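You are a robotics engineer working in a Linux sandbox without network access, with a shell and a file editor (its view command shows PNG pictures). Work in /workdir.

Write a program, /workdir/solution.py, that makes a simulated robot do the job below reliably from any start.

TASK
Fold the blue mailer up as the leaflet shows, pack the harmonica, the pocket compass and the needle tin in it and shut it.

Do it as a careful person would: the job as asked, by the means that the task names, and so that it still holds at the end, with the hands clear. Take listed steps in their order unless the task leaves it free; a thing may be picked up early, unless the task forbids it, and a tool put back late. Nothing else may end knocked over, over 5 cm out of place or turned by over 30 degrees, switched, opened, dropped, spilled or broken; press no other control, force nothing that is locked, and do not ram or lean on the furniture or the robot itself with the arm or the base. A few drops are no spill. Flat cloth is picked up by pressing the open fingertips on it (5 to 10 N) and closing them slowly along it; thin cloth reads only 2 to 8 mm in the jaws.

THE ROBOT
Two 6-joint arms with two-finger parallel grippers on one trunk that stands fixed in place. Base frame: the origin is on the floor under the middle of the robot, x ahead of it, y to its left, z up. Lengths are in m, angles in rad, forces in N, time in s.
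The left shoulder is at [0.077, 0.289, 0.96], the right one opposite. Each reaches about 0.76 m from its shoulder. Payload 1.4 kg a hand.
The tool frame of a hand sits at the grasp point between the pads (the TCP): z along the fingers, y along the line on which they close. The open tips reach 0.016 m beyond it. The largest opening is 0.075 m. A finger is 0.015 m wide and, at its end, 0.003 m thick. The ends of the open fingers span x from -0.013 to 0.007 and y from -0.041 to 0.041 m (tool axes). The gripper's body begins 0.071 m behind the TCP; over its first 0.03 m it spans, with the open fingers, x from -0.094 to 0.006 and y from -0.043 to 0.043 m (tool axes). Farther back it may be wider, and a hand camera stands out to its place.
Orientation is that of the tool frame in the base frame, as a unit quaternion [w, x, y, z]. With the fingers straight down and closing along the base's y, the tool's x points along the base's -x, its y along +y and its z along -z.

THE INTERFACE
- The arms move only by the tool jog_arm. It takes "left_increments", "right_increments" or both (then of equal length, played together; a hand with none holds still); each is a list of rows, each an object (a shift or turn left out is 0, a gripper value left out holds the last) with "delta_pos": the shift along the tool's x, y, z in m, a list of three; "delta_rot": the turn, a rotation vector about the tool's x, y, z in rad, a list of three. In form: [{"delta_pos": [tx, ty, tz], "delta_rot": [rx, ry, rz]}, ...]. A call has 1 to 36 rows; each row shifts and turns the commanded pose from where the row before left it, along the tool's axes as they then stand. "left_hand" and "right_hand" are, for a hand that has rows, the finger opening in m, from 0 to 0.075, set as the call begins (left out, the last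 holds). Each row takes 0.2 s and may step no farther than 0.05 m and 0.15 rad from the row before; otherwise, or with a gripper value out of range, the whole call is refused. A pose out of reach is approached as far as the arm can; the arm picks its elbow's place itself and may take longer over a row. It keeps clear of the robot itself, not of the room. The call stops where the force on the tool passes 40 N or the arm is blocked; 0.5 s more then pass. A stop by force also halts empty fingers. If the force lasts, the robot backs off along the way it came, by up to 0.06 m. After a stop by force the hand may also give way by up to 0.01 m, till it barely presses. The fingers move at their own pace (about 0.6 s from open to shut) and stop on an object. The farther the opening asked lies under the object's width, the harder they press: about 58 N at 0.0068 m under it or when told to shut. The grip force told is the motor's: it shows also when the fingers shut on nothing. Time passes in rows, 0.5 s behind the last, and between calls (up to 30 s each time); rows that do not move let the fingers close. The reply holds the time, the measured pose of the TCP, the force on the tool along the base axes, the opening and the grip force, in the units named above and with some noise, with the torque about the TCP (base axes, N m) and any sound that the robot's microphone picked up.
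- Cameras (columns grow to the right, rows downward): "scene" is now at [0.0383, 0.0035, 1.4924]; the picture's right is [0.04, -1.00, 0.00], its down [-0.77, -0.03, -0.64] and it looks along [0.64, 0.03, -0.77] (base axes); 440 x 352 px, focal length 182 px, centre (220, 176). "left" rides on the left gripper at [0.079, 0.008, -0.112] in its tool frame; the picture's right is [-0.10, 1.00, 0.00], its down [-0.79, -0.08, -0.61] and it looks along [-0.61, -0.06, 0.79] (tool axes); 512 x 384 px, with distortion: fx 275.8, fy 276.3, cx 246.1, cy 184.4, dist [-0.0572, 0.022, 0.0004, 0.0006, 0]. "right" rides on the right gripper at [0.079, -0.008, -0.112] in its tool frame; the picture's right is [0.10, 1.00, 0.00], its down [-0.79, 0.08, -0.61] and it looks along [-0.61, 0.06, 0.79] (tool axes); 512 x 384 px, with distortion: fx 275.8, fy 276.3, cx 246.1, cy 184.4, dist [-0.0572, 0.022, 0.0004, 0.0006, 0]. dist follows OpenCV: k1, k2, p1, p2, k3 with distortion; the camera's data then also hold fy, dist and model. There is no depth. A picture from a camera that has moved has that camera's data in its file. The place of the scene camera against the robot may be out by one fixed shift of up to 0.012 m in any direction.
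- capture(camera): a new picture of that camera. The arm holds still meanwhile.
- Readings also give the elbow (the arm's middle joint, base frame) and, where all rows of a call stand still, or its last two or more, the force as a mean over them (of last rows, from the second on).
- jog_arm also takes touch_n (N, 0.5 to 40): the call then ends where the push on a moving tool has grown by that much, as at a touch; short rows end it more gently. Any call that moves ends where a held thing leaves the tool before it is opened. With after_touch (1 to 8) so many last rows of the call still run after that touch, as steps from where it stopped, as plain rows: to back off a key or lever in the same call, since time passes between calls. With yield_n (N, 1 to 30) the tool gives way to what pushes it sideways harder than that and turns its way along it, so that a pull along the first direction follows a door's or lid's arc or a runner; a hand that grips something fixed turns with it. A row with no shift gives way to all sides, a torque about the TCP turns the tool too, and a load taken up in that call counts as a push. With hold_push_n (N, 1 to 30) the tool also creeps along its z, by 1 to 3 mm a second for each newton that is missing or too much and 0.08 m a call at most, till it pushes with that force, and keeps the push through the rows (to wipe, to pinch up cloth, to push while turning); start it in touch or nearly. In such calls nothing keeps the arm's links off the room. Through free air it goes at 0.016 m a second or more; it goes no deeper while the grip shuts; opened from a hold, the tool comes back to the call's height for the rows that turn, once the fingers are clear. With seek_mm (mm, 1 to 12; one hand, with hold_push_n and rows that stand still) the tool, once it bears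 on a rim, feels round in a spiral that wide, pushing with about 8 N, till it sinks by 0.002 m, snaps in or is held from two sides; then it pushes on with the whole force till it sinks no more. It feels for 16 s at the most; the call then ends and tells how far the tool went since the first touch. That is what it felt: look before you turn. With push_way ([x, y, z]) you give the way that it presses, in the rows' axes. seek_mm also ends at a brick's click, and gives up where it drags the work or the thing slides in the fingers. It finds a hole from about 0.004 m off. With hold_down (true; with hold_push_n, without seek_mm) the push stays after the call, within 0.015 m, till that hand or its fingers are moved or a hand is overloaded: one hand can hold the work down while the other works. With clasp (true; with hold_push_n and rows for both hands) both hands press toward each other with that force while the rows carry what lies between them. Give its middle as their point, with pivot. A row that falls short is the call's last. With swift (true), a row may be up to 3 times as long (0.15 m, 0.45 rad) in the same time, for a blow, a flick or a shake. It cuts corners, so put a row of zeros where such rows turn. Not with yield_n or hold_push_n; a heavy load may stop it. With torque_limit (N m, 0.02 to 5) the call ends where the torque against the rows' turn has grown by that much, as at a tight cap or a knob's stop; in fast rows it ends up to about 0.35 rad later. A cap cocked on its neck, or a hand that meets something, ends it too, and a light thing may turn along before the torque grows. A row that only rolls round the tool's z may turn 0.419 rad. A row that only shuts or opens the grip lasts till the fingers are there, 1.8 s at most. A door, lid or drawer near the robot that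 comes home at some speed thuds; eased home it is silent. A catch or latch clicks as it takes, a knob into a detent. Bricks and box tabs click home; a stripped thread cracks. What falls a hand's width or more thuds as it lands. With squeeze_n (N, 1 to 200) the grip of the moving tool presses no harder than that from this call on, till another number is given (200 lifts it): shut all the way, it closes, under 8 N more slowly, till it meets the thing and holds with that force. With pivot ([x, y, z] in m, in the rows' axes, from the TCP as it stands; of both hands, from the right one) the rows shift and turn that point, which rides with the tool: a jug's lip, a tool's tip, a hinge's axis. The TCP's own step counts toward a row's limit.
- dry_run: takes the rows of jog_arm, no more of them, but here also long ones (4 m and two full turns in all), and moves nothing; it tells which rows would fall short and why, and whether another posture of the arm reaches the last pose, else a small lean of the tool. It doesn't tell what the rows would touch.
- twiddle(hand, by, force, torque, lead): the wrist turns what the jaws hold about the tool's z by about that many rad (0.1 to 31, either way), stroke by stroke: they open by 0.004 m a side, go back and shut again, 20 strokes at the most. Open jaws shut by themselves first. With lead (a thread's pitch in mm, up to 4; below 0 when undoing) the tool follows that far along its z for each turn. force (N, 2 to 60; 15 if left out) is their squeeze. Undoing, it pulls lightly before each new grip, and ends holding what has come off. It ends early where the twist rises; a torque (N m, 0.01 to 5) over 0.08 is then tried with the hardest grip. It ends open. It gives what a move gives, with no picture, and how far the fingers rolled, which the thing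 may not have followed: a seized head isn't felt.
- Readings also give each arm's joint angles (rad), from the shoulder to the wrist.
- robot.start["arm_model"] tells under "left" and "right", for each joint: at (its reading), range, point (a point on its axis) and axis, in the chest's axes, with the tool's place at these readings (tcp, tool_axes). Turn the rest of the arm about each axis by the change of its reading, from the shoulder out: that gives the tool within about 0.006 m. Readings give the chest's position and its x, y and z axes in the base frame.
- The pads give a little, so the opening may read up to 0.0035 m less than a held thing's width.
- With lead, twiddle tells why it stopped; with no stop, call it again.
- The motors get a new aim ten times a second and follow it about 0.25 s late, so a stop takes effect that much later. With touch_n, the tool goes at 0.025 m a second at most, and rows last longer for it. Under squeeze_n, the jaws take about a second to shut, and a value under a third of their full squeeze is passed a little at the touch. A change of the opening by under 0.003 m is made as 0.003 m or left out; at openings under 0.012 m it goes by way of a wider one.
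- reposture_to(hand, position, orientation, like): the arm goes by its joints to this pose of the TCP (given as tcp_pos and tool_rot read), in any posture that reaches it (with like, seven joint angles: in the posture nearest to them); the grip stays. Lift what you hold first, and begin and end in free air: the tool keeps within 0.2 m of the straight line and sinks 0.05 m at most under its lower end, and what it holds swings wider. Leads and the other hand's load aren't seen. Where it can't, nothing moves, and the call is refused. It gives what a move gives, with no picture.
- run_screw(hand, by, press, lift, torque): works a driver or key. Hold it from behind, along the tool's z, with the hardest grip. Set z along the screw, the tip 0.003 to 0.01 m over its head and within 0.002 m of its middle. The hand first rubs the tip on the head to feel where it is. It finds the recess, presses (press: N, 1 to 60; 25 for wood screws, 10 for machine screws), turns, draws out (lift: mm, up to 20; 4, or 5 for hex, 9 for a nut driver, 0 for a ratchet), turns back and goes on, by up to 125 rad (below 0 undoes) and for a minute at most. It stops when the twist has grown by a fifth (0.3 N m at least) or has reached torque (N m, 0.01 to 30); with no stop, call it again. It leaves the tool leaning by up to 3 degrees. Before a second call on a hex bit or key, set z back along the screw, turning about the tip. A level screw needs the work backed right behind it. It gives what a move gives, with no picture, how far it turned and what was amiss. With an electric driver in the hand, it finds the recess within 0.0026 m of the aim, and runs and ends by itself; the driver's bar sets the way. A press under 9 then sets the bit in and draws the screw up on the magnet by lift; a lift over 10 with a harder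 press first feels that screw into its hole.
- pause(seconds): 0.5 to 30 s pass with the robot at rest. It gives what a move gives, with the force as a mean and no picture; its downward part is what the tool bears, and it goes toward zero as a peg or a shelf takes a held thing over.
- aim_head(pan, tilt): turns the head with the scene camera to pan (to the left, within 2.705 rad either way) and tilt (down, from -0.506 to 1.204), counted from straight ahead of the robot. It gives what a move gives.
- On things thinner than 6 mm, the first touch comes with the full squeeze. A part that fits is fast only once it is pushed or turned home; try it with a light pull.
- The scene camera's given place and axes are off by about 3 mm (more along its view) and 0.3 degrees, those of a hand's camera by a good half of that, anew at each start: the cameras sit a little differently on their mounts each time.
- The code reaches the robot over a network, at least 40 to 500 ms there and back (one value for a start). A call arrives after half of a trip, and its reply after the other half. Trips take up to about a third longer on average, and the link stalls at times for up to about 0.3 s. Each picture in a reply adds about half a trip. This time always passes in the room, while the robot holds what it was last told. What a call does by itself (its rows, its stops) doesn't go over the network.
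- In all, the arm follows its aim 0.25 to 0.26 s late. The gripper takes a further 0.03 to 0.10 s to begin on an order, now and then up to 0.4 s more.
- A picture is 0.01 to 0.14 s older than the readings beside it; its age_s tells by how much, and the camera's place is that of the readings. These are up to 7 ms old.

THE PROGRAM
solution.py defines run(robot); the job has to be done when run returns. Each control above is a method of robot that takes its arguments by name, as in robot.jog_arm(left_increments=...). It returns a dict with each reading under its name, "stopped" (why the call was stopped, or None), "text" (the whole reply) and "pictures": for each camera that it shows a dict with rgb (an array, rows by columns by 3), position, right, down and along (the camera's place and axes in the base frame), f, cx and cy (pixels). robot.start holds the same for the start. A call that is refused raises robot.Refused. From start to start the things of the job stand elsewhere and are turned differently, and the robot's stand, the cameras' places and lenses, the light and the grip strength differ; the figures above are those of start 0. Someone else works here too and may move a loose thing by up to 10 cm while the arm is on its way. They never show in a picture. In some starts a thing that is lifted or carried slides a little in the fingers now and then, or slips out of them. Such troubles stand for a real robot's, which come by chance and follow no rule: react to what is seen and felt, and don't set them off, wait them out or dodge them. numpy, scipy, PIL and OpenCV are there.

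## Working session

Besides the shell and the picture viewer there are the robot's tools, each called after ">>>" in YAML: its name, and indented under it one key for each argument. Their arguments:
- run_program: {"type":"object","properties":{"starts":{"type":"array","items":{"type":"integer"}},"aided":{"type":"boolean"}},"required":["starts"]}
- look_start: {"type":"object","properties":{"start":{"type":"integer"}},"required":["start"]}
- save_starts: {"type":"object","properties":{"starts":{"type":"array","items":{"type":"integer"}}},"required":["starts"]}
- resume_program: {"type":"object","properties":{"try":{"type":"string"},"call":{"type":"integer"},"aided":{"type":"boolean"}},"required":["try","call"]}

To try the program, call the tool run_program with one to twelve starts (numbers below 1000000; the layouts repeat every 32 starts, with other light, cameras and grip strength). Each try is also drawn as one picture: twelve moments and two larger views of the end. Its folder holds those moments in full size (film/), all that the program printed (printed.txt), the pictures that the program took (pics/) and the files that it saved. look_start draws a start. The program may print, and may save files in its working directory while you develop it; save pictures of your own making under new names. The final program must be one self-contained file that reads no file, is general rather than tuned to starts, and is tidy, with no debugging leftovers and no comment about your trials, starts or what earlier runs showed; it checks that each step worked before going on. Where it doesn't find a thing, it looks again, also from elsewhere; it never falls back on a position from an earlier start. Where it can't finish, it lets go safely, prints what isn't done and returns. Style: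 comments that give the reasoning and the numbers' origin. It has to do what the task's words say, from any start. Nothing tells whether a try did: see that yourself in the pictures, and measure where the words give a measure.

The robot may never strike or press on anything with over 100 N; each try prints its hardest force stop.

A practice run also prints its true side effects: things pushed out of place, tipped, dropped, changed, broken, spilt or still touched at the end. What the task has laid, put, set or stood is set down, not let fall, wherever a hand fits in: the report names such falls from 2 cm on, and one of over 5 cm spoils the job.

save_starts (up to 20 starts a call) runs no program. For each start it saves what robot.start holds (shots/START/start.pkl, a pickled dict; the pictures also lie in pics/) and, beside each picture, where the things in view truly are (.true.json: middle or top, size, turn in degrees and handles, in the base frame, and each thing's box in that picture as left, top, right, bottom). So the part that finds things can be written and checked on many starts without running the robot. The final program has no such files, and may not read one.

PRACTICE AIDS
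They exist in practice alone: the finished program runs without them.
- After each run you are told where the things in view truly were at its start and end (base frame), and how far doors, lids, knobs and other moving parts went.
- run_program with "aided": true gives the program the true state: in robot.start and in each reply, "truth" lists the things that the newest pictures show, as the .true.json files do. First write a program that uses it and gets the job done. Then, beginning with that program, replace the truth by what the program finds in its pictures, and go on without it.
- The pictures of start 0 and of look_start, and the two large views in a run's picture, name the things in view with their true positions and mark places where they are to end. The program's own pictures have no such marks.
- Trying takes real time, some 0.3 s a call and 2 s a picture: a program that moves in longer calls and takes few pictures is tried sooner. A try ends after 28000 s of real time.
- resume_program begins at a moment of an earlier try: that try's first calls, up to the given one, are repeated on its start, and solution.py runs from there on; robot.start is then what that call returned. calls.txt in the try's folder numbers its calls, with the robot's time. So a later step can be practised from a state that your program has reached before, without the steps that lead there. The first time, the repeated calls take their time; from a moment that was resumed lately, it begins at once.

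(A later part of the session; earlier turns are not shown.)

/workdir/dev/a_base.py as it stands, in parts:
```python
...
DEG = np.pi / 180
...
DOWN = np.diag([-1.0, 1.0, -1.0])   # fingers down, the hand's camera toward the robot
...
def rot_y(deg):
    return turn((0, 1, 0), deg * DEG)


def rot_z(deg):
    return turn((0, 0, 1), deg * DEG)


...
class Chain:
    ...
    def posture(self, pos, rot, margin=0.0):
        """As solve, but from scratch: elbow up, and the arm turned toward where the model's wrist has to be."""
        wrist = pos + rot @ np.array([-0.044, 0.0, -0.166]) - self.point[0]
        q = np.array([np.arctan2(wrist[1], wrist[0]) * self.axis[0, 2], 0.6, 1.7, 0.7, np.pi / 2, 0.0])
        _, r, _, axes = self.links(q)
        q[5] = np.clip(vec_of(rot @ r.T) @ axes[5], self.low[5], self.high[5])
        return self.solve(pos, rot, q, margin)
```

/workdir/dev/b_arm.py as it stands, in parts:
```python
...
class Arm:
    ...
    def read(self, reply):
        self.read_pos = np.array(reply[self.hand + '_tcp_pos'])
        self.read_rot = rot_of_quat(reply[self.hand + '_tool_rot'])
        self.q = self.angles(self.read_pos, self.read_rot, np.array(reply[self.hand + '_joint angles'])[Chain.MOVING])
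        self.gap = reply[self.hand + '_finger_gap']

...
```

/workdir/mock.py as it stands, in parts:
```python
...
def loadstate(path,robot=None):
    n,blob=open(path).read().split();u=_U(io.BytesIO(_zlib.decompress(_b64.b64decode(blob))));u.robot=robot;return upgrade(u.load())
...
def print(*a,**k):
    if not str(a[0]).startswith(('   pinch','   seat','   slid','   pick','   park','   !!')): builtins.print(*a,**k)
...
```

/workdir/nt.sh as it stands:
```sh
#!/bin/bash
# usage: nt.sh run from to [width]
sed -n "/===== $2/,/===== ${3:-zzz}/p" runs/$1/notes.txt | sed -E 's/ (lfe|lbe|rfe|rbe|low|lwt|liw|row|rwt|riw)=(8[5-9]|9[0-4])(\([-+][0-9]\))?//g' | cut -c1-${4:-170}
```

```bash
cd /workdir && cat dev/n_pack.py && sed -n 1,60p dev/o_place.py
```

```text
# ============================================================================================== handling the things

GRASP = (-1, 0, 10)    # the point of the pads that holds a thing (mm, tool axes) ...
GRASP_HEIGHT = 0.010   # ... this far above its underside, which leaves the fingertips 4 mm over the table
HOVER = 0.085          # from this far back along the fingers, the hand's camera shows a thing and all around it


class Packer(Worker):
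    """Finds, picks up and sets down the three things."""
    # Pitch and lean of the hand for a thing that is only moved out of the way, the handiest first.
    ANY_TILT = ((22, 0), (10, 0), (0, 0), (32, 0), (10, 10), (10, -10), (42, 0), (10, 20), (10, -20), (-12, 0),
                (-24, 0))

    def __init__(self, robot):
        super().__init__(robot)
        self.grip = None   # while a thing is carried: the thing, the arm, the hand's turn on the table and its tilt

    def lying(self, but=None):
        return [thing for thing in self.things if thing.pos is not None and thing is not but]

    def find_things(self, things, views, tints):
        """Search all the table. A thing in plain view scores 0.5 or more, the wood and the kit's parts under 0.3."""
        for thing in things:
            def allowed(places):
                apart = [np.linalg.norm(places - other.pos, axis=2) > 0.025 for other in self.lying(thing)]
                return self.table.near_bare(places) & np.all(apart, 0)

            score, pos, yaw = thing.search(views, tints, Table.MIDDLE, Table.HALF - 0.06, 3 * MM,
                                           np.arange(-90, 90, 10), allowed)
            thing.pos, thing.yaw = (pos, yaw) if score > 0.35 else (None, 0.0)

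    def search_table(self, things):
        """Look the whole table over again for things that are not where they were."""
        self.aside(*self.arms)
        views = [view for arm in self.arms for view in self.look_over(arm)]
        self.find_things(things, views, [tints_of(view, self.box) for view in views])

    def spot(self, arm, thing):
        """Look for a thing within 12 cm of where it was, as someone may have moved it by 10, and place it to a
        millimetre. If it isn't seen, it counts as lost."""
        views = [self.look(arm)]
        tints = [tints_of(views[0], self.box)]
        _, pos, yaw = thing.search(views, tints, thing.pos, 0.12, 3 * MM, np.arange(-90, 90, 7.5), self.table.near_bare)
        score, pos, yaw = thing.search(views, tints, pos, 0.006, MM, yaw + np.arange(-9, 10, 1.5))
        thing.pos, thing.yaw = pos if score > 0.3 else None, yaw
        if thing.round and thing.pos is not None:
            thing.find_loop(views[0], tints[0])

    def fits(self, arm, thing, pos, rot, tree, room=0.004):
        """Whether the open hand can come down on a thing at this place, and lift off from it."""
        at = np.r_[pos, TABLE + GRASP_HEIGHT]
        postures = [arm.reaches(point, rot, GRASP) for point in (at, at + 0.04 * UP, at - HOVER * rot[:, 2])]
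        if not all(postures):
            return False
        return self.gaps(tree, np.array([arm.balls(q, thing.opening, loaded=False) for q, in postures])).min() > room

    def choose_grip(self, thing, tilts):
        """The best way to take a thing, if any fits: arm, the hand's turn on the table, and its tilt. The nearer arm
        is the better one, with its hand turned along it, and of the tilts (pitch, lean) the first."""
        tree, grips = self.obstacles(thing, lowest=0.008), []
        for arm in self.arms:
            bearing, distance = self.bearing(arm, thing.pos)
            for yaw in bearing + np.arange(-90, 91, 15) if thing.round else thing.yaw + np.array([0, 180]):
                cost = abs(wrap(yaw - bearing)) / 90 + 6 * distance
                if thing.round:   # keep the loop from under the fingers; aslant, it needs no room in the mailer
                    from_finger = abs(abs(wrap(thing.yaw - yaw)) - 90)
                    cost += 3 * (from_finger < 35) + 1 * (from_finger > 58)
                grips += [(cost + 0.4 * rank, arm, yaw, tilt) for rank, tilt in enumerate(tilts)]
        for _, arm, yaw, (pitch, lean) in sorted(grips, key=lambda grip: grip[0]):
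            tilt = rot_x(lean) @ rot_y(-pitch) @ DOWN
            if self.fits(arm, thing, thing.pos, rot_z(yaw) @ tilt, tree):
                return arm, yaw, tilt
        return None

    def pick(self, thing, tilts):
        """Take a thing up, once a look from straight above has shown it where the hand expects it.
        Returns how far ahead of the pads it sits, or None where no grip with these tilts fits."""
        hovering = None
        for _ in range(12):
            if thing.pos is None:
                self.search_table([thing])
                hovering = None
            if thing.pos is None:
                raise Trouble('the %s is not on the table' % thing.name)
            grip = self.choose_grip(thing, tilts)
            if grip is None:
                return None
            arm, yaw, tilt = grip
            rot, at = rot_z(yaw) @ tilt, np.r_[thing.pos, TABLE + GRASP_HEIGHT]
            hover = at - HOVER * rot[:, 2]
            if hovering is not arm or np.linalg.norm(arm.pose(arm.q_aim, arm.tip)[0] - hover) > 0.02:
                self.aside(self.body.other(arm))
                self.travel(arm, hover, rot, GRASP, thing.opening)
                self.body.settle(arm, within=2 * MM, rounds=2)
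                self.spot(arm, thing)
                hovering = arm
                continue
            hovering = None
            if self.take(arm, thing, at, rot):
                self.grip = (thing, *grip)
                thing.pos, thing.yaw = None, thing.yaw - yaw
                ahead = self.offset(arm, thing)
                if abs(ahead) < thing.length / 6:
                    return ahead
                self.lay(at[:2], yaw)   # so far from the pads, it would soon slip out
        raise Trouble('the %s could not be picked up' % thing.name)

    def take(self, arm, thing, at, rot):
        """Come down on a thing, grip it with 25 N and lift it by 3 cm. Returns whether the hand then has it."""
        body = self.body
        body.follow(Way(arm, GRASP).to(at - HOVER * rot[:, 2], rot).to(at - 0.025 * rot[:, 2], speed=0.015))
        body.settle(arm, within=1.5 * MM)
        body.follow(Way(arm, GRASP).to(at, speed=0.006))
        body.settle(arm, within=1.5 * MM, rounds=2)
        if arm.lag()[2] > -0.006:   # else a finger has come down on the thing
            body.rest(arm, rows=5, opening=0, squeeze_n=25)
            body.follow(Way(arm, GRASP).by(0.03 * UP * self.holds(arm, thing), speed=0.008))
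        if not self.holds(arm, thing):
            self.let_go(arm, thing.opening, back=HOVER)
            return False
        spots = (thing.cloud()[::2] - 0.005 * UP - at) @ rot + np.array(GRASP) * MM
        arm.load = np.c_[spots, np.full(len(spots), 0.008)]
        return True

    @staticmethod
    def holds(arm, thing):
        """The pads give by up to 3.5 mm; a thing that sits askew reads wider than it is."""
        return -0.004 < arm.gap - thing.width < 0.007

    def offset(self, arm, thing):
        """How far ahead of the pads' middle the held thing sits. The fingers hide much of it, so it scores low."""
        self.body.settle(arm, within=3 * MM, rounds=1)
        view, (pos, rot) = self.look(arm), arm.pose(tip=np.array(GRASP) * MM)
        ahead = unit(cross(rot[:, 1], UP))[:2]
        score, seen, _ = thing.search([view], [tints_of(view)], pos[:2], 0.025, MM, [np.arctan2(*ahead[::-1]) / DEG],
                                      lambda places: np.abs((places - pos[:2]) @ rot[:2, 1]) < 0.004,
                                      floor=pos[2] - GRASP_HEIGHT, on_wood=False)
        return (seen - pos[:2]) @ ahead if score > 0.13 else 0.0

    def set_down(self, at, rot, opening, nudge=(0, 0, 0)):
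        """Lower the carried thing the last bit and open the fingers."""
        body, (thing, arm, _, _) = self.body, self.grip
        body.follow(Way(arm, GRASP).to(at + 0.008 * UP, rot, speed=0.008))
        body.settle(arm, within=1.5 * MM, rounds=2)
        body.follow(Way(arm, GRASP).to(at + 0.002 * UP, speed=0.004).to(at + nudge, speed=0.003))
        if not self.holds(arm, thing):
            raise Trouble('the %s has slipped from the fingers' % thing.name)
        arm.load, self.grip = NO_LOAD, None
        body.rest(arm, rows=3, opening=opening, squeeze_n=FULL_SQUEEZE)

    def lay(self, pos, yaw):
        """Put the carried thing on the table, and see where it has come to lie."""
        thing, arm, _, tilt = self.grip
        rot, at = rot_z(yaw) @ tilt, np.r_[pos, TABLE + GRASP_HEIGHT]
        self.travel(arm, at + 0.03 * UP, rot, GRASP)
        self.set_down(at, rot, thing.opening)
        self.body.follow(Way(arm, GRASP).by(-HOVER * rot[:, 2], speed=0.015))
        thing.pos, thing.yaw = pos, thing.yaw + yaw
        self.spot(arm, thing)

    def put_away(self, keep_out):
        """Lay the carried thing at a near place that keeps off these points, from where it can be packed later.
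        Between 0.25 and 0.53 m from the arm's foot, the hand can point down."""
        (thing, arm, held_yaw, tilt), table = self.grip, self.table
        free = table.distance(np.vstack([keep_out] + [other.cloud()[:, :2] for other in self.lying()]))
        places, tree = table.places[::2, ::2].reshape(-1, 2), self.obstacles(lowest=0.008)
        reach = np.linalg.norm(places - arm.chain.point[0, :2], axis=1)
        places = places[(reach < 0.53) & (reach > 0.25) & (table.room(places) > 0.06)
                        & (free[table.cell(places)] > thing.width / 2 + 0.015)]
        cost = np.linalg.norm(places - arm.pose()[0][:2], axis=1) - 2 * np.minimum(free[table.cell(places)], 0.06)
        for pos in places[np.argsort(cost)]:
            yaw = self.bearing(arm, pos)[0]
            discs = thing.discs(pos, yaw)
            clear = (free[table.cell(discs)] > discs[:, 2] + 0.012) & (discs[:, 0] - discs[:, 2] > table.edge + 0.015)
            if clear.all() and all(self.fits(arm, thing, pos, rot_z(yaw) @ each, tree, room=0.012)
                                   for each in (tilt, rot_y(-19) @ DOWN)):
                break
        else:
            pos, yaw = arm.pose(tip=np.array(GRASP) * MM)[0][:2], held_yaw
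        self.lay(pos, yaw)

    def park(self, thing, keep_out):
        """Move a thing out of the way, with any grip that fits."""
        if self.pick(thing, self.ANY_TILT) is None:
            self.rake(thing)
        else:
            self.put_away(keep_out)

    def rake(self, thing):
        """Draw a thing that no grip fits toward the middle of a hand's reach, the shut fingertips pressing on its top
        with 6 N. Far out, the hand leans sideways, since its camera would meet the table if it pitched that far."""
        body, tip, top = self.body, (1, 0, 14), np.r_[thing.pos, TABLE + thing.HEIGHT]
        arm = self.left if top[1] > 0 else self.right
        bearing, distance = self.bearing(arm, top)
        lean = np.interp(distance, (0.4, 0.68), (10, 52))
        rot = rot_z(bearing) @ rot_y(-lean) @ rot_z(-90 * arm.side * (lean > 30)) @ DOWN
        stroke = np.array([0.45, 0.28 * arm.side, top[2]]) - top
        stroke *= min(1, 0.09 / np.linalg.norm(stroke))
        self.aside(body.other(arm))
        self.travel(arm, top + 0.04 * UP, rot, tip, 0)
        body.settle(arm, within=2 * MM, rounds=2)
        body.follow(Way(arm, tip).to(top, speed=0.006).to(push=-6 * UP, rows=2)
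                    .by(stroke, push=2 * unit(stroke) - 6 * UP, speed=0.005))
        self.ease(arm)
        body.follow(Way(arm, tip).by(0.06 * UP, speed=0.012))
        thing.pos = thing.pos + stroke[:2]
        self.spot(arm, thing)

    def in_box(self, arm, thing):
        """Whether the thing's outline shows on the mailer's floor. The harmonica's is faint, as it mirrors the card."""
        pos = self.box.point((-35, 30 * arm.side, 170))
        pitch = np.interp(self.bearing(arm, pos)[1], (0.43, 0.55), (0, 25))
        self.aside(self.body.other(arm))
        view = self.look_from(arm, pos, self.hand(arm, 0, pitch))
        score, _, _ = thing.search([view], [tints_of(view)], self.box.point((0, 0, 0))[:2], (0.04, 0.065), 2 * MM,
                                   np.arange(-90, 90, 6), floor=TABLE + CARD * MM, on_wood=False)
        return score > (0.35 if thing.name == 'harmonica' else 0.58)

    def pack(self, thing, u, v, pitch, lean=0.0):
        """Lay a thing at (u, v) on the mailer's floor: lengthwise from front to back, or with a lean across the back.
        The last 5 mm take it toward the back, since the tuck flap needs room behind the front wall."""
        if thing.pos is None:
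            self.search_table([thing])
        if thing.pos is None and any(self.in_box(arm, thing) for arm in self.arms):
            return
        for _ in range(5):
            ahead = self.pick(thing, [(pitch, 0), (pitch - 7, 0), (pitch + 7, 0)])
            if ahead is not None:
                break
            self.park(thing, self.box.cloud()[:, :2])
        else:
            raise Trouble('no grip on the %s fits into the mailer' % thing.name)
        body, box, (_, arm, _, tilt) = self.body, self.box, self.grip
        spin = rot_z(-90 * arm.side if lean else 0)
        rot = rot_z(box.yaw) @ rot_y(-lean) @ spin @ tilt
        at = box.point((u, v, CARD + 11 + lean / 6)) - ahead * box.way(spin[:, 0])   # leaning, it lands on an edge
        self.travel(arm, at + box.way((-0.025, 0, 0.11)), rot, GRASP)
        body.follow(Way(arm, GRASP).to(at + 0.066 * UP, speed=0.012))
        body.settle(arm, within=1.5 * MM)
        self.set_down(at, rot, thing.width + 0.009, nudge=box.way((0.005, 0, 0)))
        body.follow(Way(arm, GRASP).by(box.way((-0.006, 0, 0.03)), speed=0.008)
                    .by(box.way((-0.024, 0, 0.08)), speed=0.012))
        if not self.in_box(arm, thing):
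            self.search_table([thing])
        if thing.pos is not None:
            raise Trouble('the %s is not in the mailer' % thing.name)


# ============================================================================================= laying the blank out

PIVOT = np.array([40.0, 0, 0])   # the flat blank fits in a circle of 237 mm about this point of its drawing


class Placer(Packer):
    """Makes room on the table and slides the flat blank to where both hands can work on it."""

    def __init__(self, robot):
        super().__init__(robot)
        self.crosswise = None    # x, y and yaw for folding the walls: the lid to the left
        self.lengthwise = None   # the same for the ears, the sides and the packing: the lid away from the robot
        self.closing = None      # the same for the tuck flap and the lid

    def take_stock(self):
        views = self.survey()
        tints = [tints_of(view, self.box) for view in views]
        self.table = Table(views, tints, self.box)
        self.find_things(self.things, views, tints)
        for look_again in (True, True, False):
            lost = [thing for thing in self.things if thing.pos is None]
            if lost and not look_again:
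                raise Trouble('the %s is nowhere to be seen' % lost[0].name)
            if lost:
                self.search_table(lost)
        self.table.take_out(self.things)
        self.choose_places()

    def choose_places(self):
        """The work is done near x = 0.42, where both arms reach best, and midway between the wall and the kit.
        The floor stays on the table, and the blank's circle 15 mm from the leaflet. The lid is shut where the left
        wrist turns farthest; the right wrist, behind the mailer, needs 0.24 m from there to the leaflet."""
        table = self.table
        strip = table.places[table.bare & (np.abs(table.places[..., 0] - 0.48) < 0.06)][:, 1]
        y = np.clip(np.percentile(strip, (2, 98)).mean() - 0.03, -0.06, 0.05)
        x = max(0.42, table.edge + 0.10)
        self.lengthwise = x, y, 0.0
        while table.room((x, min(y, 0) + 0.04)) < 0.252 and x > table.edge + 0.07:
            x -= 0.005
        self.crosswise = x, min(y, 0), 90.0
        self.closing = np.clip(0.42 + table.room((0.42, -0.05)) - 0.24, 0.40, 0.42), 0.05, 0.0

    def stroke(self, box):
        """The next stroke toward the crosswise place, in five stages; none once the blank is there. The hands can
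        follow for 0.14 m and 55 degrees. Where that comes within 12 mm of the leaflet, shift first and turn later."""
        pivot = box.point(PIVOT)[:2]
        shift, spin = Mailer(*self.crosswise).point(PIVOT)[:2] - pivot, wrap(self.crosswise[2] - box.yaw)
        if np.linalg.norm(shift) < 0.012 and abs(spin) < 4:
            return []
        shift, spin = shift / (np.linalg.norm(shift) // 0.14 + 1), spin / (abs(spin) // 55 + 1)
        for turned, shifted in itertools.product((1, 0.5, 0), (1, 0.5)):
            pivots = np.linspace(pivot, pivot + shifted * shift, 5)
            yaws = np.linspace(box.yaw, box.yaw + turned * spin, 5)
            stages = [Mailer(*(at - rot_z(yaw)[:2] @ PIVOT * MM), yaw) for at, yaw in zip(pivots, yaws)]
            rooms = [self.table.room(stage.cloud()).min() for stage in stages]
            if min(rooms) >= min(0.012, rooms[0]):
                break
        return stages
```

```bash
cd /workdir && cat dev/b_arm.py && cat mock.py
```

```text
@functools.lru_cache(64)
def hand_balls(opening, side):
    """The hand as balls (x, y, z, radius in m, tool axes): fingers, slide, motors, and the camera on its rod.
    The sizes are those of the robot's description, filled in from what each hand's camera shows of the other."""
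    finger = ((1, 11, 3), (-2, 2, 5), (-12, -6, 4), (-2, -12, 7), (-24, -17, 6), (-4, -28, 9), (-20, -32, 9),
              (-38, -33, 8), (-5, -48, 11), (-28, -50, 11), (-50, -50, 11), (-70, -54, 11), (-85, -58, 10))
    balls, half = [], opening / MM / 2
    for y in (-1, 1):
        balls += [(x, y * (half + r * 0.9), z, r) for x, z, r in finger]
        balls += [(-4, y * (half + 19), -59, 9)] + [(x, 32 * y, -76, 15) for x in (-16, -44, -72)]
    balls += [(-12, 0, -76, 16), (-76, 0, -76, 16)] + [(-44, 0, z, 32) for z in (-95, -125, -155, -185)]
    balls += [(x, 6 * side, -122, 8) for x in (0, 20, 40, 60)] + [(89, 9 * side, -125, 23)]
    return np.array(balls) * MM


def room_between(a, b):
    return (np.linalg.norm(a[:, None, :3] - b[None, :, :3], axis=2) - a[:, None, 3] - b[None, :, 3]).min()


NO_LOAD = np.zeros((0, 4))
NO_PUSH = np.zeros(6)


class Arm:
    """One arm: where it is (q), where it should be (q_aim), and what it is told so that it gets there (q_told)."""
    # From how the joints' readings trail their commands: under a load (N m / rad), in free air, and on reversing.
    STIFFNESS = np.array([80.0, 80.0, 80.0, 10.0, 10.0, 10.0])
    FRICTION = np.array([0.25, 1.25, 0.7, 0.6, 0.6, 0.55]) * DEG
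    PLAY = np.array([0.13, 0.05, 0.0, 0.02, 0.05, 0.08]) * DEG

    def __init__(self, start, hand):
        self.hand = hand
        self.side = 1 if hand == 'left' else -1
        self.nominal = Chain(start, hand)
        self.correct(np.zeros(12))
        self.q_told = np.array(start[hand + '_joint angles'])[Chain.MOVING]
        self.read(start)
        self.band = np.array([-self.FRICTION, self.FRICTION])   # the lead at which each joint slides, either way
        self.opening = self.gap
        self.load = NO_LOAD                                     # what the hand carries, as balls in tool axes
        self.anchor()
        self.relax()

    def correct(self, error):
        self.error, self.chain = error, self.nominal.corrected(error)

    def angles(self, pos, rot, near):
        """The links' angles from a pose as read: each trails its motor by the gear's play."""
        q = self.nominal.solve(pos, rot, near, rounds=4)[0]
        return q - self.PLAY * np.tanh((self.q_told - q) / (0.1 * DEG))

    def read(self, reply):
        self.read_pos = np.array(reply[self.hand + '_tcp_pos'])
        self.read_rot = rot_of_quat(reply[self.hand + '_tool_rot'])
        self.q = self.angles(self.read_pos, self.read_rot, np.array(reply[self.hand + '_joint angles'])[Chain.MOVING])
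        self.gap = reply[self.hand + '_finger_gap']

    def anchor(self):
        """At the start and after a stop, the commanded pose is the measured one."""
        self.told = self.read_pos.copy(), self.read_rot.copy()
        self.q_told = self.q.copy()

    def relax(self):
        """Aim at where the arm is, and push no more."""
        self.q_aim = self.q.copy()
        self.lead = np.zeros(6)
        self.push = NO_PUSH
        self.tip = np.zeros(3)

    def pose(self, q=None, tip=np.zeros(3)):
        pos, rot = self.chain.pose(self.q if q is None else q)
        return pos + rot @ tip, rot

    def lag(self):
        """Shift and turn that would take the working point from where it is to where it is aimed."""
        (pos, rot), (aim_pos, aim_rot) = self.pose(tip=self.tip), self.pose(self.q_aim, self.tip)
        return np.r_[aim_pos - pos, vec_of(aim_rot @ rot.T)]

    def lacking(self, *ways):
        """The further push along these ways (unit shifts or turns) that would make up the lag along them."""
        ways = np.array([six(way) for way in ways])
        jac = ways @ self.chain.jacobian(self.q, self.tip)
        return np.linalg.solve(jac / self.STIFFNESS @ jac.T, ways @ self.lag())

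    def balls(self, q=None, opening=None, loaded=True):
        """The hand, wrist and forearm as balls in the base frame."""
        pos, rot, points, _ = self.chain.links(self.q_aim if q is None else q)
        hand = hand_balls(self.opening if opening is None else opening, self.side)
        hand = np.vstack([hand, self.load if loaded else NO_LOAD])
        hand[:, :3] = hand[:, :3] @ rot.T + pos
        links = [np.r_[points[4], 0.036], np.r_[points[3], 0.042]]
        links += [np.r_[points[3] + s * (points[2] - points[3]), 0.045] for s in (0.25, 0.5)]
        return np.vstack([hand, links])

    def posture(self, pos, rot, tip=np.zeros(3), near=None):
        """Joint readings that put a point of the tool at a true pose."""
        tcp = pos - rot @ tip
        q, miss = self.chain.posture(tcp, rot) if near is None else self.chain.solve(tcp, rot, near)
        if miss > 2 * MM:
            raise Trouble('the %s hand cannot reach %s' % (self.hand, np.round(pos, 3)))
        return q

    def reaches(self, pos, rot, tip=(0, 0, 0)):
        """The posture for a pose, in a list; the list is empty where that is within 3 degrees of a joint's limit."""
        q, miss = self.chain.posture(pos - rot @ np.array(tip) * MM, rot, margin=3 * DEG)
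        return [q] if miss < MM else []

    def between(self, postures):
        """Postures from one to the next, a row apart (well under a row's 0.05 m and 0.15 rad)."""
        path = []
        for a, b in zip(postures, postures[1:]):
            speeds = np.array([self.chain.jacobian(a + s * (b - a)) @ (b - a) for s in (0, 0.5, 1)])
            rows = (np.linalg.norm(speeds.reshape(3, 2, 3), axis=2) / (0.03, 0.11)).max()
            path += list(np.linspace(a, b, int(rows) + 2)[1:])
        return path

    def cross_friction(self, within):
        """Give each joint that keeps the hand from its aim the lead at which it slides. One that has stuck with
        that lead already needs more."""
        miss, behind = self.q_aim - self.q, self.wanted() - self.q
        lever = np.linalg.norm(self.chain.jacobian(self.q, self.tip)[:3], axis=0) + 0.03
        for j in np.nonzero(np.abs(miss) * lever > 0.4 * within)[0]:
            way = int(miss[j] > 0)
            if (behind[j] - self.band[way, j]) * miss[j] > 0:
                self.band[way, j] = behind[j]
            self.lead[j] = self.band[way, j]

    def learn(self, before):
        """A joint that has just slid in free air rests at the edge of its friction: note how far that lags."""
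        moved, lag = self.q - before, self.wanted() - self.q
        for j in np.nonzero(np.abs(moved) > 0.12 * DEG)[0]:
            self.band[int(moved[j] > 0), j] = lag[j]
        half = np.clip((self.band[1] - self.band[0]) / 2, 0.5 * self.FRICTION, 2 * self.FRICTION)
        self.band = self.band.mean(0) + np.array([-half, half])

    def wanted(self):
        """The angles to command: the aim, the lead, and what the joints give way under the push."""
        torque = self.chain.jacobian(self.q_aim, self.tip).T @ self.push
        return np.clip(self.q_aim + self.lead + torque / self.STIFFNESS, self.chain.low + 0.01, self.chain.high - 0.01)

    def row(self):
        """The next row for jog_arm, cut to its limits of 0.05 m and 0.15 rad. The robot breaks off a row that takes
        the hand's camera to the arms' plate (by dry_run: x under 0.175 and z under 0.88), as a mere push may do."""
        self.q_told = self.wanted()
        pos, rot = self.nominal.pose(self.q_told)
        x, _, z = pos + rot @ hand_balls(0, self.side)[-1, :3]
        pos[0] += max(0, min(0.178 - x, 0.885 - z))
        old_pos, old_rot = self.told
        shift, spin = old_rot.T @ (pos - old_pos), vec_of(old_rot.T @ rot)
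        part = min(1.0, 0.049 / max(np.linalg.norm(shift), 1e-9), 0.148 / max(np.linalg.norm(spin), 1e-9))
        shift, spin = shift * part, spin * part
        self.told = old_pos + old_rot @ shift, old_rot @ rot_of(spin)
        return {'delta_pos': shift.tolist(), 'delta_rot': spin.tolist()}

    def step(self, q, push, tip):
        """Aim at the next posture. The lead swings over to the side to which a joint now moves."""
        self.lead = np.clip(self.lead + 6 * (q - self.q_aim), *self.band)
        self.q_aim, self.push, self.tip = q, push, tip
        return self.row()


class Way:
    """A path for a point of the tool (mm, tool axes), with the push (N, N m) that it is to exert on the way.
    Speeds are in m a row."""

    def __init__(self, arm, tip=(0, 0, 0)):
        self.arm, self.tip = arm, np.array(tip) * MM
        self.q, self.push = arm.q_aim, arm.push
        self.pos, self.rot = arm.pose(self.q, self.tip)
        self.steps = []

    def to(self, pos=None, rot=None, push=None, speed=0.03, rows=1):
        """Straight on to a pose and a push, in at least so many rows."""
        pos = self.pos if pos is None else np.asarray(pos, float)
        rot = self.rot if rot is None else rot
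        push = self.push if push is None else six(push)
        shift, spin = pos - self.pos, vec_of(self.rot.T @ rot)
        rows = int(np.ceil(max(rows, np.linalg.norm(shift) / speed, np.linalg.norm(spin) / min(0.11, 10 * speed))))
        for s in np.arange(1, rows + 1) / rows:
            self.q = self.arm.posture(self.pos + s * shift, self.rot @ rot_of(s * spin), self.tip, self.q)
            self.steps.append((self.q, self.push + s * (push - self.push), self.tip))
        self.pos, self.rot, self.push = pos, rot, push
        return self

    def by(self, shift, **more):
        return self.to(self.pos + shift, **more)

    def stay(self, rows):
        self.steps += [(self.q, self.push, self.tip)] * rows
        return self

    def through(self, postures):
        """Through free air by the joints, which can't run into a joint's limit on the way."""
        self.push = NO_PUSH
        self.steps += [(q, self.push, self.tip) for q in self.arm.between([self.q, *postures])]
        self.q = postures[-1]
        self.pos, self.rot = self.arm.pose(self.q, self.tip)
        return self


class Body:
    """Both arms; all moves go to the robot through here."""
    ROWS = 36   # the most that jog_arm takes in a call

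    def __init__(self, robot):
        self.robot = robot
        self.left, self.right = self.arms = Arm(robot.start, 'left'), Arm(robot.start, 'right')
        self.heard = ''

    def other(self, arm):
        return self.right if arm is self.left else self.left

    def send(self, rows, openings=None, **options):
        """One call of jog_arm. Returns why it was stopped, or None."""
        args = {arm.hand + '_increments': its_rows for arm, its_rows in rows.items()}
        for arm, opening in (openings or {}).items():
            args[arm.hand + '_hand'] = arm.opening = float(opening)
        reply = self.robot.jog_arm(**args, **options)
        for arm in self.arms:
            arm.read(reply)
        self.heard += ' '.join(re.findall(r'heard: .*', reply['text']))
        if 'out of reach' in reply['text']:
            for arm in rows:
                self.reset(arm, reply)
            raise Trouble('an arm could not follow its path')
        if reply['stopped']:
            for arm in self.arms:
                arm.anchor()
        return reply['stopped']

    def reset(self, arm, reply):
        """After a row has fallen short, the commanded pose is unknown: set it to the measured one."""
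        with contextlib.suppress(self.robot.Refused):
            self.robot.reposture_to(hand=arm.hand, position=reply[arm.hand + '_tcp_pos'],
                                    orientation=reply[arm.hand + '_tool_rot'], like=reply[arm.hand + '_joint angles'])
        arm.anchor()

    def follow(self, *ways, openings=None, **options):
        """Play the ways together. One stop may be a mere jolt in the force reading: both arms then take up their
        aims again. A second one means that something is in the way."""
        count, first, jolts = max(len(way.steps) for way in ways), 0, 0
        while first < count:
            rows = {way.arm: [] for way in ways}
            for i in range(first, min(first + self.ROWS, count)):
                for way in ways:
                    rows[way.arm].append(way.arm.step(*way.steps[min(i, len(way.steps) - 1)]))
                if room_between(self.left.balls(), self.right.balls()) < 0:
                    raise Trouble('the hands would meet')
            stopped = self.send(rows, openings, **options)
            if not stopped:
                first, openings = first + self.ROWS, None
                continue
            # Card that shifts between the jaws is told as lost, too; that only counts for a thing that is carried.
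            jolts += 1 if 'held thing' not in stopped else 2 if any(len(way.arm.load) for way in ways) else 0.3
            if jolts > 1:
                for arm in self.arms:
                    arm.relax()
                raise Trouble(stopped)
            row = re.search(r'row (\d+)', stopped)
            first = min(count - 1, first + max(0, int(row.group(1)) - 2 if row else 0))
            for way in ways:
                way.arm.q_aim, way.arm.push, way.arm.tip = way.steps[min(first, len(way.steps) - 1)]
            self.send({arm: [arm.row() for _ in range(5)] for arm in self.arms})

    def rest(self, *arms, rows=1, opening=None, **options):
        ways = [Way(arm, arm.tip / MM).stay(rows) for arm in arms]
        self.follow(*ways, openings=None if opening is None else dict.fromkeys(arms, opening), **options)

    def settle(self, *arms, within, rounds=4):
        """In free air: nudge each joint across its friction until the hand is where it was aimed."""
        self.rest(*arms)
        for _ in range(rounds):
            before = {arm: arm.q for arm in arms
                      if np.linalg.norm(arm.lag()[:3]) >= within or np.linalg.norm(arm.lag()[3:]) >= 1.2 * DEG}
            if not before:
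                break
            for arm in before:
                arm.cross_friction(within)
            self.rest(*before, rows=2)
            for arm, q in before.items():
                arm.learn(q)
# kinematic dry run of the whole job from a saved state: python3 mock.py runs/X/state_name.txt ...
exec(open('/workdir/lib.py').read())
import io,time,sys,traceback,builtins
def loadstate(path,robot=None):
    n,blob=open(path).read().split();u=_U(io.BytesIO(_zlib.decompress(_b64.b64decode(blob))));u.robot=robot;return upgrade(u.load())
def upgrade(J):
    J.again=False;J.__dict__.setdefault('closing',(np.clip(0.42 + J.table.room((0.42, -0.05)) - 0.24, 0.40, 0.42), 0.05, 0.0));J.__dict__.setdefault('grip',None)
    for t in J.things: t.opening=t.width+0.024
    for a in J.arms: a.__dict__.setdefault('load',NO_LOAD)
    return J
class Mock:
    quiet=True;truth={};n=0;last={};rows=0;tree=None
    def pause(s,**k): pass
STAT={}
def worst(kind,v):
    k=(kind,caller(4,2));STAT[k]=min(STAT.get(k,9e9),v)
_row=Arm.row
def row(a):
    r=_row(a);J=ROBOT.job
    worst('limit '+a.hand[0],np.minimum(a.q_aim-a.chain.low,a.chain.high-a.q_aim).min()/DEG)
    c=a.chain;a.chain=a.nominal;b=a.balls(a.q_told);a.chain=c;worst('plate '+a.hand[0],Worker.gaps(NONE,b).min()*1e3);b=a.balls(a.q_told)
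    o=J.body.other(a);worst('hands told',room_between(b,o.balls(o.q_told))*1e3)
    b=a.balls();worst('hands',room_between(b,o.balls())*1e3)
    if ROBOT.tree is None: ROBOT.tree=cKDTree(J.table.cloud)
    worst('room '+a.hand[0],(ROBOT.tree.query(b[:,:3])[0]-b[:,3]).min()*1e3)
    worst('lag '+a.hand[0],-np.linalg.norm(a.pose(a.q_told)[0]-a.pose(a.q_aim)[0])*1e3)
    return r
Arm.row=row;NONE=cKDTree(np.zeros((1,3)))
LIM={'limit':2.7,'plate':14,'hands':20,'room':12,'lag':-155}
def report():
    for (kind,who),v in STAT.items():
        if v<LIM[kind.split()[0]]: print('     !',kind,'%.0f'%v,who)
    STAT.clear()
def send(body,rows,openings=None,**k):
    ROBOT.n+=1;ROBOT.rows+=len(next(iter(rows.values())))
    for a,o in (openings or {}).items(): a.opening=float(o);a.gap=max(float(o),0.002)
    for a in rows: a.q=a.q_aim.copy()
    if k.get("squeeze_n",200)<15: body.heard='click'
Body.send=send
Body.settle=lambda s,*a,**k:None
Job.measure=lambda s,*a,**k:[]
Job.spot=lambda s,*a:True
Job.offset=lambda s,*a:0.0
Job.in_box=lambda s,*a:True
Job.holds=lambda s,*a:True
_close=Holder.close_on
def close_on(s,arm,name):
    try: _close(s,arm,name)
    except Trouble:
        pos, rot = arm.pose(arm.q_aim, np.array(TIP) * MM)
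        s.held = name, s.box.local(pos, name), s.box.frame(name)[0].T @ rot
Job.close_on=close_on
def print(*a,**k):
    if not str(a[0]).startswith(('   pinch','   seat','   slid','   pick','   park','   !!')): builtins.print(*a,**k)
def dry(J,first=None,last=None):
    global ROBOT;ROBOT=J.robot=J.body.robot=Mock();ROBOT.job=J
    for name,(_,_,f,*a) in list(zip(NAMES,J.steps()))[J.done:]:
        t=time.time();n=ROBOT.n
        try: f(*a)
        except Trouble as e:
            report();print('TROUBLE',name,e,'<'.join('%s:%d'%(f.name,f.lineno) for f in traceback.extract_tb(e.__traceback__)[:0:-1]));return False
        report()
        if VERB: print('==',name,ROBOT.n-n,'calls %.1fs'%(time.time()-t))
        if name==last: break
    return True
VERB=False
if __name__=='__main__':
    for p in sys.argv[1:]:
        print('####',p);J=loadstate(p);J.choose_places() if J.done==1 else 0;dry(J)
```

```bash
cd /workdir && cat > t_lo.py <<'EOF'
exec(open('mock.py').read().split("if __name__")[0])
import glob
res={}
for p in sorted(glob.glob('runs/08[3-8]*/state_take_stock.txt')):
    J=loadstate(p)
    out=[]
    for arm in J.arms:
        for x,y,z,yaw,pitch in J.OVERVIEW:
            pos=np.array([x,y*arm.side,z]);rot=rot_z(yaw*arm.side)@rot_y(-pitch)@DOWN
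            q,miss=arm.chain.posture(pos,rot)
            m=np.minimum(q-arm.chain.low,arm.chain.high-q)/DEG
            out.append('%4.1f/j%d:%4.1f'%(miss*1e3,m.argmin(),m.min()))
    builtins.print(p[5:17],*out)
EOF
python3 t_lo.py; sed -n 60,156p dev/a_base.py
```

```text
083_start36/  0.0/j3: 0.9  0.0/j3:13.4  0.0/j3:10.7  0.0/j3: 5.7  0.0/j3:19.6  0.0/j3:16.7
083_start39/  0.0/j3: 4.7  0.0/j3:18.4  0.0/j3:15.4  1.0/j3: 0.0  0.0/j3:12.2  0.0/j3: 9.5
083_start40/  0.0/j3: 2.0  0.0/j3:14.8  0.0/j3:12.0  0.0/j3: 1.7  0.0/j3:14.8  0.0/j3:11.8
083_start42/  0.0/j3: 2.1  0.0/j3:15.4  0.0/j3:12.5  0.0/j3: 2.0  0.0/j3:15.0  0.0/j3:12.2
083_start43/  0.0/j3: 4.9  0.0/j3:19.2  0.0/j3:16.0 12.2/j3: 0.0  0.0/j3: 9.9  0.0/j3: 7.2
083_start46/  0.0/j3: 1.4  0.0/j3:14.1  0.0/j3:11.3  0.0/j3: 6.1  0.0/j3:20.4  0.0/j3:17.3
083_start49/  0.0/j3: 2.4  0.0/j3:15.4  0.0/j3:12.6  0.0/j3: 4.5  0.0/j3:17.9  0.0/j3:15.0
083_start50/  0.0/j3: 3.1  0.0/j3:16.5  0.0/j3:13.6  0.0/j3: 1.9  0.0/j3:15.0  0.0/j3:12.2
083_start51/  0.0/j3: 2.5  0.0/j3:15.8  0.0/j3:12.8  0.0/j3: 3.5  0.0/j3:17.2  0.0/j3:14.2
083_start53/  0.0/j3: 0.4  0.0/j3:13.5  0.0/j3:10.6  0.8/j3: 0.0  0.0/j3:12.7  0.0/j3: 9.9
083_start55/  0.0/j3: 2.6  0.0/j3:15.8  0.0/j3:12.8  0.0/j3: 1.4  0.0/j3:14.6  0.0/j3:11.5
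083_start58/  0.0/j3: 2.4  0.0/j3:15.2  0.0/j3:12.5  0.0/j3: 0.9  0.0/j3:13.8  0.0/j3:11.0
084_start59/  0.0/j3: 1.8  0.0/j3:15.0  0.0/j3:12.0  0.0/j3: 2.1  0.0/j3:15.4  0.0/j3:12.4
084_start61/  0.0/j3: 4.5  0.0/j3:18.5  0.0/j3:15.5  2.5/j3: 0.0  0.0/j3:12.0  0.0/j3: 9.2
084_start62/  0.0/j3: 0.5  0.0/j3:13.7  0.0/j3:10.8  0.0/j3: 1.3  0.0/j3:15.0  0.0/j3:12.0
084_start63/  0.0/j3: 1.5  0.0/j3:14.6  0.0/j3:11.7  0.0/j3: 2.1  0.0/j3:15.2  0.0/j3:12.3
084_start68/  0.0/j3: 0.9  0.0/j3:13.5  0.0/j3:10.8  0.0/j3: 5.7  0.0/j3:19.8  0.0/j3:16.7
084_start71/  0.0/j3: 4.5  0.0/j3:18.5  0.0/j3:15.4  0.6/j3: 0.0  0.0/j3:12.4  0.0/j3: 9.7
084_start73/  0.0/j3: 2.5  0.0/j3:16.2  0.0/j3:13.1  0.0/j3: 0.5  0.0/j3:13.2  0.0/j3:10.4
084_start74/  0.0/j3: 2.4  0.0/j3:15.4  0.0/j3:12.6  0.0/j3: 1.8  0.0/j3:14.9  0.0/j3:12.0
084_start78/  0.0/j3: 1.3  0.0/j3:13.5  0.0/j3:10.8  0.0/j3: 5.9  0.0/j3:20.0  0.0/j3:16.9
084_start81/  0.0/j3: 2.4  0.0/j3:15.5  0.0/j3:12.6  0.0/j3: 4.3  0.0/j3:17.9  0.0/j3:14.9
084_start85/  0.0/j3: 0.8  0.0/j3:13.5  0.0/j3:10.7  0.2/j3: 0.0  0.0/j3:12.7  0.0/j3: 9.8
084_start90/  0.0/j3: 2.1  0.0/j3:14.9  0.0/j3:12.2  0.0/j3: 0.9  0.0/j3:13.8  0.0/j3:11.0
085_start122  0.0/j3: 2.2  0.0/j3:15.3  0.0/j3:12.5  0.0/j3: 0.8  0.0/j3:13.9  0.0/j3:11.0
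085_start95/  0.0/j3: 1.6  0.0/j3:14.9  0.0/j3:11.9  0.0/j3: 2.3  0.0/j3:15.4  0.0/j3:12.6
086_start64/  0.0/j3: 2.4  0.0/j3:15.4  0.0/j3:12.6  0.0/j3: 4.5  0.0/j3:18.0  0.0/j3:15.1
086_start65/  4.3/j3: 0.0  0.0/j3:12.6  0.0/j3: 9.6  6.8/j3: 0.0  0.0/j3:11.4  0.0/j3: 8.7
086_start66/  0.0/j3: 0.6  0.0/j3:13.6  0.0/j3:10.8  0.0/j3: 1.9  0.0/j3:15.3  0.0/j3:12.3
086_start67/  0.0/j3: 4.2  0.0/j3:18.2  0.0/j3:15.1  0.0/j3: 2.0  0.0/j3:14.9  0.0/j3:12.1
086_start69/  0.0/j3: 4.5  0.0/j3:18.1  0.0/j3:15.2  0.0/j3: 2.2  0.0/j3:15.2  0.0/j3:12.3
086_start70/  0.0/j3: 3.6  0.0/j3:17.3  0.0/j3:14.2  0.0/j3: 1.1  0.0/j3:14.1  0.0/j3:11.2
086_start72/  0.0/j3: 2.1  0.0/j3:15.2  0.0/j3:12.3  0.0/j3: 2.3  0.0/j3:15.1  0.0/j3:12.3
086_start75/  0.0/j3: 5.2  0.0/j3:19.6  0.0/j3:16.3 10.2/j3: 0.0  0.0/j3:10.3  0.0/j3: 7.6
086_start76/  0.0/j3: 1.2  0.0/j3:14.2  0.0/j3:11.4  0.0/j3: 3.3  0.0/j3:16.5  0.0/j3:13.7
086_start77/  0.0/j3: 4.0  0.0/j3:17.6  0.0/j3:14.7  0.4/j3: 0.0  0.0/j3:12.4  0.0/j3: 9.6
086_start79/  0.0/j3: 0.6  0.0/j3:13.3  0.0/j3:10.5  0.0/j3: 1.5  0.0/j3:14.6  0.0/j3:11.7
086_start80/  7.3/j3: 0.0  0.0/j3:11.3  0.0/j3: 8.5  0.0/j3: 0.4  0.0/j3:13.7  0.0/j3:10.7
088_start65/  3.9/j3: 0.0  0.0/j3:12.7  0.0/j3: 9.7  7.0/j3: 0.0  0.0/j3:11.5  0.0/j3: 8.7
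088_start72/  0.0/j3: 2.1  0.0/j3:15.2  0.0/j3:12.3  0.0/j3: 1.6  0.0/j3:14.8  0.0/j3:11.8
088_start75/  0.0/j3: 5.1  0.0/j3:19.5  0.0/j3:16.3 10.3/j3: 0.0  0.0/j3:10.4  0.0/j3: 7.6
088_start80/  8.4/j3: 0.0  0.0/j3:11.2  0.0/j3: 8.4  0.0/j3: 0.3  0.0/j3:13.5  0.0/j3:10.5
088_start82/  0.0/j3: 3.0  0.0/j3:16.4  0.0/j3:13.5  0.0/j3: 1.8  0.0/j3:14.8  0.0/j3:12.0
088_start83/  0.0/j3: 2.5  0.0/j3:15.6  0.0/j3:12.7  0.0/j3: 3.3  0.0/j3:16.7  0.0/j3:13.8
088_start84/  0.0/j3: 4.5  0.0/j3:18.2  0.0/j3:15.3  0.0/j3: 0.2  0.0/j3:12.9  0.0/j3:10.1
088_start86/  0.0/j3: 2.7  0.0/j3:15.8  0.0/j3:12.9  0.0/j3: 4.6  0.0/j3:18.4  0.0/j3:15.3
088_start87/  0.0/j3: 2.4  0.0/j3:15.5  0.0/j3:12.6  0.0/j3: 1.4  0.0/j3:14.6  0.0/j3:11.6
088_start88/  0.0/j3: 3.8  0.0/j3:17.5  0.0/j3:14.5  0.0/j3: 1.9  0.0/j3:14.9  0.0/j3:12.1
088_start89/  0.0/j3: 3.0  0.0/j3:16.3  0.0/j3:13.4  0.0/j3: 0.8  0.0/j3:13.5  0.0/j3:10.7
088_start92/  0.0/j3: 1.4  0.0/j3:14.5  0.0/j3:11.6  0.0/j3: 1.5  0.0/j3:14.7  0.0/j3:11.8
def rot_of(vec):
    angle = np.linalg.norm(vec)
    return turn(vec / angle, angle) if angle > 1e-12 else np.eye(3)


def vec_of(rot):
    if np.trace(rot) > 2.9999:   # OpenCV rounds very small turns to none
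        return np.array([rot[2, 1] - rot[1, 2], rot[0, 2] - rot[2, 0], rot[1, 0] - rot[0, 1]]) / 2
    return cv2.Rodrigues(np.ascontiguousarray(rot))[0].ravel()


def rot_of_quat(q):
    return Rotation.from_quat([q[1], q[2], q[3], q[0]]).as_matrix()


def unit(v):
    v = np.asarray(v, float)
    return v / np.linalg.norm(v, axis=-1, keepdims=True)


def six(v):
    """A shift or a force, filled up with a zero turn or torque where it has none."""
    return np.r_[v, np.zeros(6 - len(v))]


def wrap(deg):
    return (deg + 180) % 360 - 180


def cross(a, b):
    """As np.cross, which is slow on small arrays."""
    return a[..., [1, 2, 0]] * b[..., [2, 0, 1]] - a[..., [2, 0, 1]] * b[..., [1, 2, 0]]


# ======================================================================================================== the arms

class Chain:
    """Kinematics of one arm from robot.start['arm_model']."""
    MOVING = [0, 1, 3, 4, 5, 6]   # the third of the seven listed joints has no range

    def __init__(self, start, hand):
        model = start['arm_model'][hand]
        chest = np.array(start['chest position'])
        self.at = np.array(model['at'])[self.MOVING]
        self.low, self.high = np.array(model['range'])[self.MOVING].T
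        self.point = np.array(model['point'])[self.MOVING] + chest
        self.axis = unit(np.array(model['axis'])[self.MOVING])
        self.tcp = np.array(model['tcp']) + chest
        self.rot = Rotation.from_matrix(np.array(model['tool_axes']).T).as_matrix()

    def corrected(self, error):
        """The same arm with its joints' zeros off by error[:6], its foot shifted by [6:9] and tilted by [9:]."""
        twin, tilt, foot = copy.copy(self), rot_of(error[9:]), self.point[0]
        twin.at = self.at - error[:6]
        twin.point, twin.tcp = ((p - foot) @ tilt.T + foot + error[6:9] for p in (self.point, self.tcp))
        twin.axis, twin.rot = self.axis @ tilt.T, tilt @ self.rot
        return twin

    def links(self, q):
        """The tool's place and axes, and each joint's point and axis."""
        rot, shift, points, axes = np.eye(3), np.zeros(3), [], []
        for point, axis, angle in zip(self.point, self.axis, q - self.at):
            points.append(rot @ point + shift)
            axes.append(rot @ axis)
            step = turn(axis, angle)
            shift = shift + rot @ (point - step @ point)
            rot = rot @ step
        return rot @ self.tcp + shift, rot @ self.rot, np.array(points), np.array(axes)

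    def pose(self, q):
        return self.links(q)[:2]

    def jacobian(self, q, tip=np.zeros(3)):
        """How a point of the tool shifts, and the tool turns, with each joint."""
        pos, rot, points, axes = self.links(q)
        return np.vstack([cross(axes, pos + rot @ tip - points).T, axes.T])

    def solve(self, pos, rot, q, margin=0.0, rounds=30):
        """Joint angles for a pose, from q on, and the miss in m. A turn counts 0.2 m a rad, the hand's length."""
        for _ in range(rounds):
            p, r, points, axes = self.links(q)
            miss = np.r_[pos - p, 0.2 * vec_of(rot @ r.T)]
            if np.linalg.norm(miss) < 5e-5:
                break
            jac = np.vstack([cross(axes, p - points).T, 0.2 * axes.T])
            step = np.linalg.solve(jac.T @ jac + 5e-5 * np.eye(6), jac.T @ miss)
            step *= min(1.0, 0.5 / np.abs(step).max())
            q = np.clip(q + step, self.low + margin, self.high - margin)
        return q, np.linalg.norm(miss)

    def posture(self, pos, rot, margin=0.0):
        """As solve, but from scratch: elbow up, and the arm turned toward where the model's wrist has to be."""
        wrist = pos + rot @ np.array([-0.044, 0.0, -0.166]) - self.point[0]
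        q = np.array([np.arctan2(wrist[1], wrist[0]) * self.axis[0, 2], 0.6, 1.7, 0.7, np.pi / 2, 0.0])
        _, r, _, axes = self.links(q)
        q[5] = np.clip(vec_of(rot @ r.T) @ axes[5], self.low[5], self.high[5])
        return self.solve(pos, rot, q, margin)
```

```bash
cd /workdir && ./nt.sh 088_start80 harmonica | head -60; echo ------; ./nt.sh 088_start75 lay_out | head -50
```

```text
1093 ===== harmonica
1098 M put_in<insist err 1 0 0.4 (prior -0 -2 0.9) fw=89 bw=89 l=-4 tf=17(+5) misfit 0.03
1103 S harmonica 0.85 [-1.  -3.9] 0
1116    take harmonica right False gap 50.8
1120 S harmonica 0.24 [-0.  -1.9] 0
1121 1121 trouble: Trouble('the left hand cannot reach [0.3 0.3 1. ]') @ posture:258<travel:1171<look_from:1253<look_over:1258<search_table:1355<pick:1401<pack:1547<put_i
1127 M insist err 1 0 0.5 (prior 1 0 0.4) fw=89 bw=89 l=-4 tf=17(+4) misfit 0.04
1130 M put_in<insist err 1 0 0.5 (prior 1 0 0.5) fw=89 bw=89 l=-4 tf=17(+5) misfit 0.03
1130 1130 trouble: Trouble('the left hand cannot reach [0.3 0.3 1. ]') @ posture:258<travel:1171<look_from:1253<look_over:1258<search_table:1355<pack:1543<put_in:2280
1135 M insist err 1 -0 0.4 (prior 1 0 0.5) fw=89 bw=89 l=-4 tf=17(+4) misfit 0.04
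1138 M put_in<insist err 1 -0 0.5 (prior 1 -0 0.4) fw=89 bw=89 l=-4 tf=17(+4) misfit 0.04
1138 1138 trouble: Trouble('the left hand cannot reach [0.3 0.3 1. ]') @ posture:258<travel:1171<look_from:1253<look_over:1258<search_table:1355<pack:1543<put_in:2280
1143 M insist err 0 0 0.5 (prior 1 -0 0.5) fw=89 bw=89 l=-4 tf=17(+4) misfit 0.04
1146 M put_in<insist err 0 0 0.5 (prior 0 0 0.5) fw=89 bw=89 l=-4 tf=17(+4) misfit 0.04
1146 1146 trouble: Trouble('the left hand cannot reach [0.3 0.3 1. ]') @ posture:258<travel:1171<look_from:1253<look_over:1258<search_table:1355<pack:1543<put_in:2280
1148 TROUBLE gave up harmonica: Trouble('the left hand cannot reach [0.3 0.3 1. ]') @ steps:2509
------
87 ===== lay_out
92 S harmonica 0.82 [ 2.8 -1. ] 1
103    take harmonica right True gap 26.6
106 H harmonica 0.15 -2.7 true -5.0 z -0.9
107    >> travel<lay stopped in row 4 (right hand): the held thing left the tool; the commanded pose is now the
107 107 trouble: Trouble('stopped in row 4 (right hand): the held thing left the tool; the commanded pose is now the measured one') @ follow:416<travel:1203<lay:1475<put_
116 M insist err 0 -0 0.9 (prior 0 0 0.9)  misfit 0.01
128 128 trouble: Trouble('the right hand cannot reach [ 0.3 -0.3  1. ]') @ posture:258<travel:1171<look_from:1253<look_over:1258<search_table:1355<pick:1401<park:1504<cle
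133 M insist err 1 -0 0.9 (prior 0 -0 0.9)  misfit 0.01
145 145 trouble: Trouble('the right hand cannot reach [ 0.3 -0.3  1. ]') @ posture:258<travel:1171<look_from:1253<look_over:1258<search_table:1355<pick:1401<park:1504<cle
149 M insist err 1 -1 0.8 (prior 1 -0 0.9)  misfit 0.01
161 161 trouble: Trouble('the right hand cannot reach [ 0.3 -0.3  1. ]') @ posture:258<travel:1171<look_from:1253<look_over:1258<search_table:1355<pick:1401<park:1504<cle
162 TROUBLE gave up lay_out: Trouble('the right hand cannot reach [ 0.3 -0.3  1. ]') @ steps:2509
```

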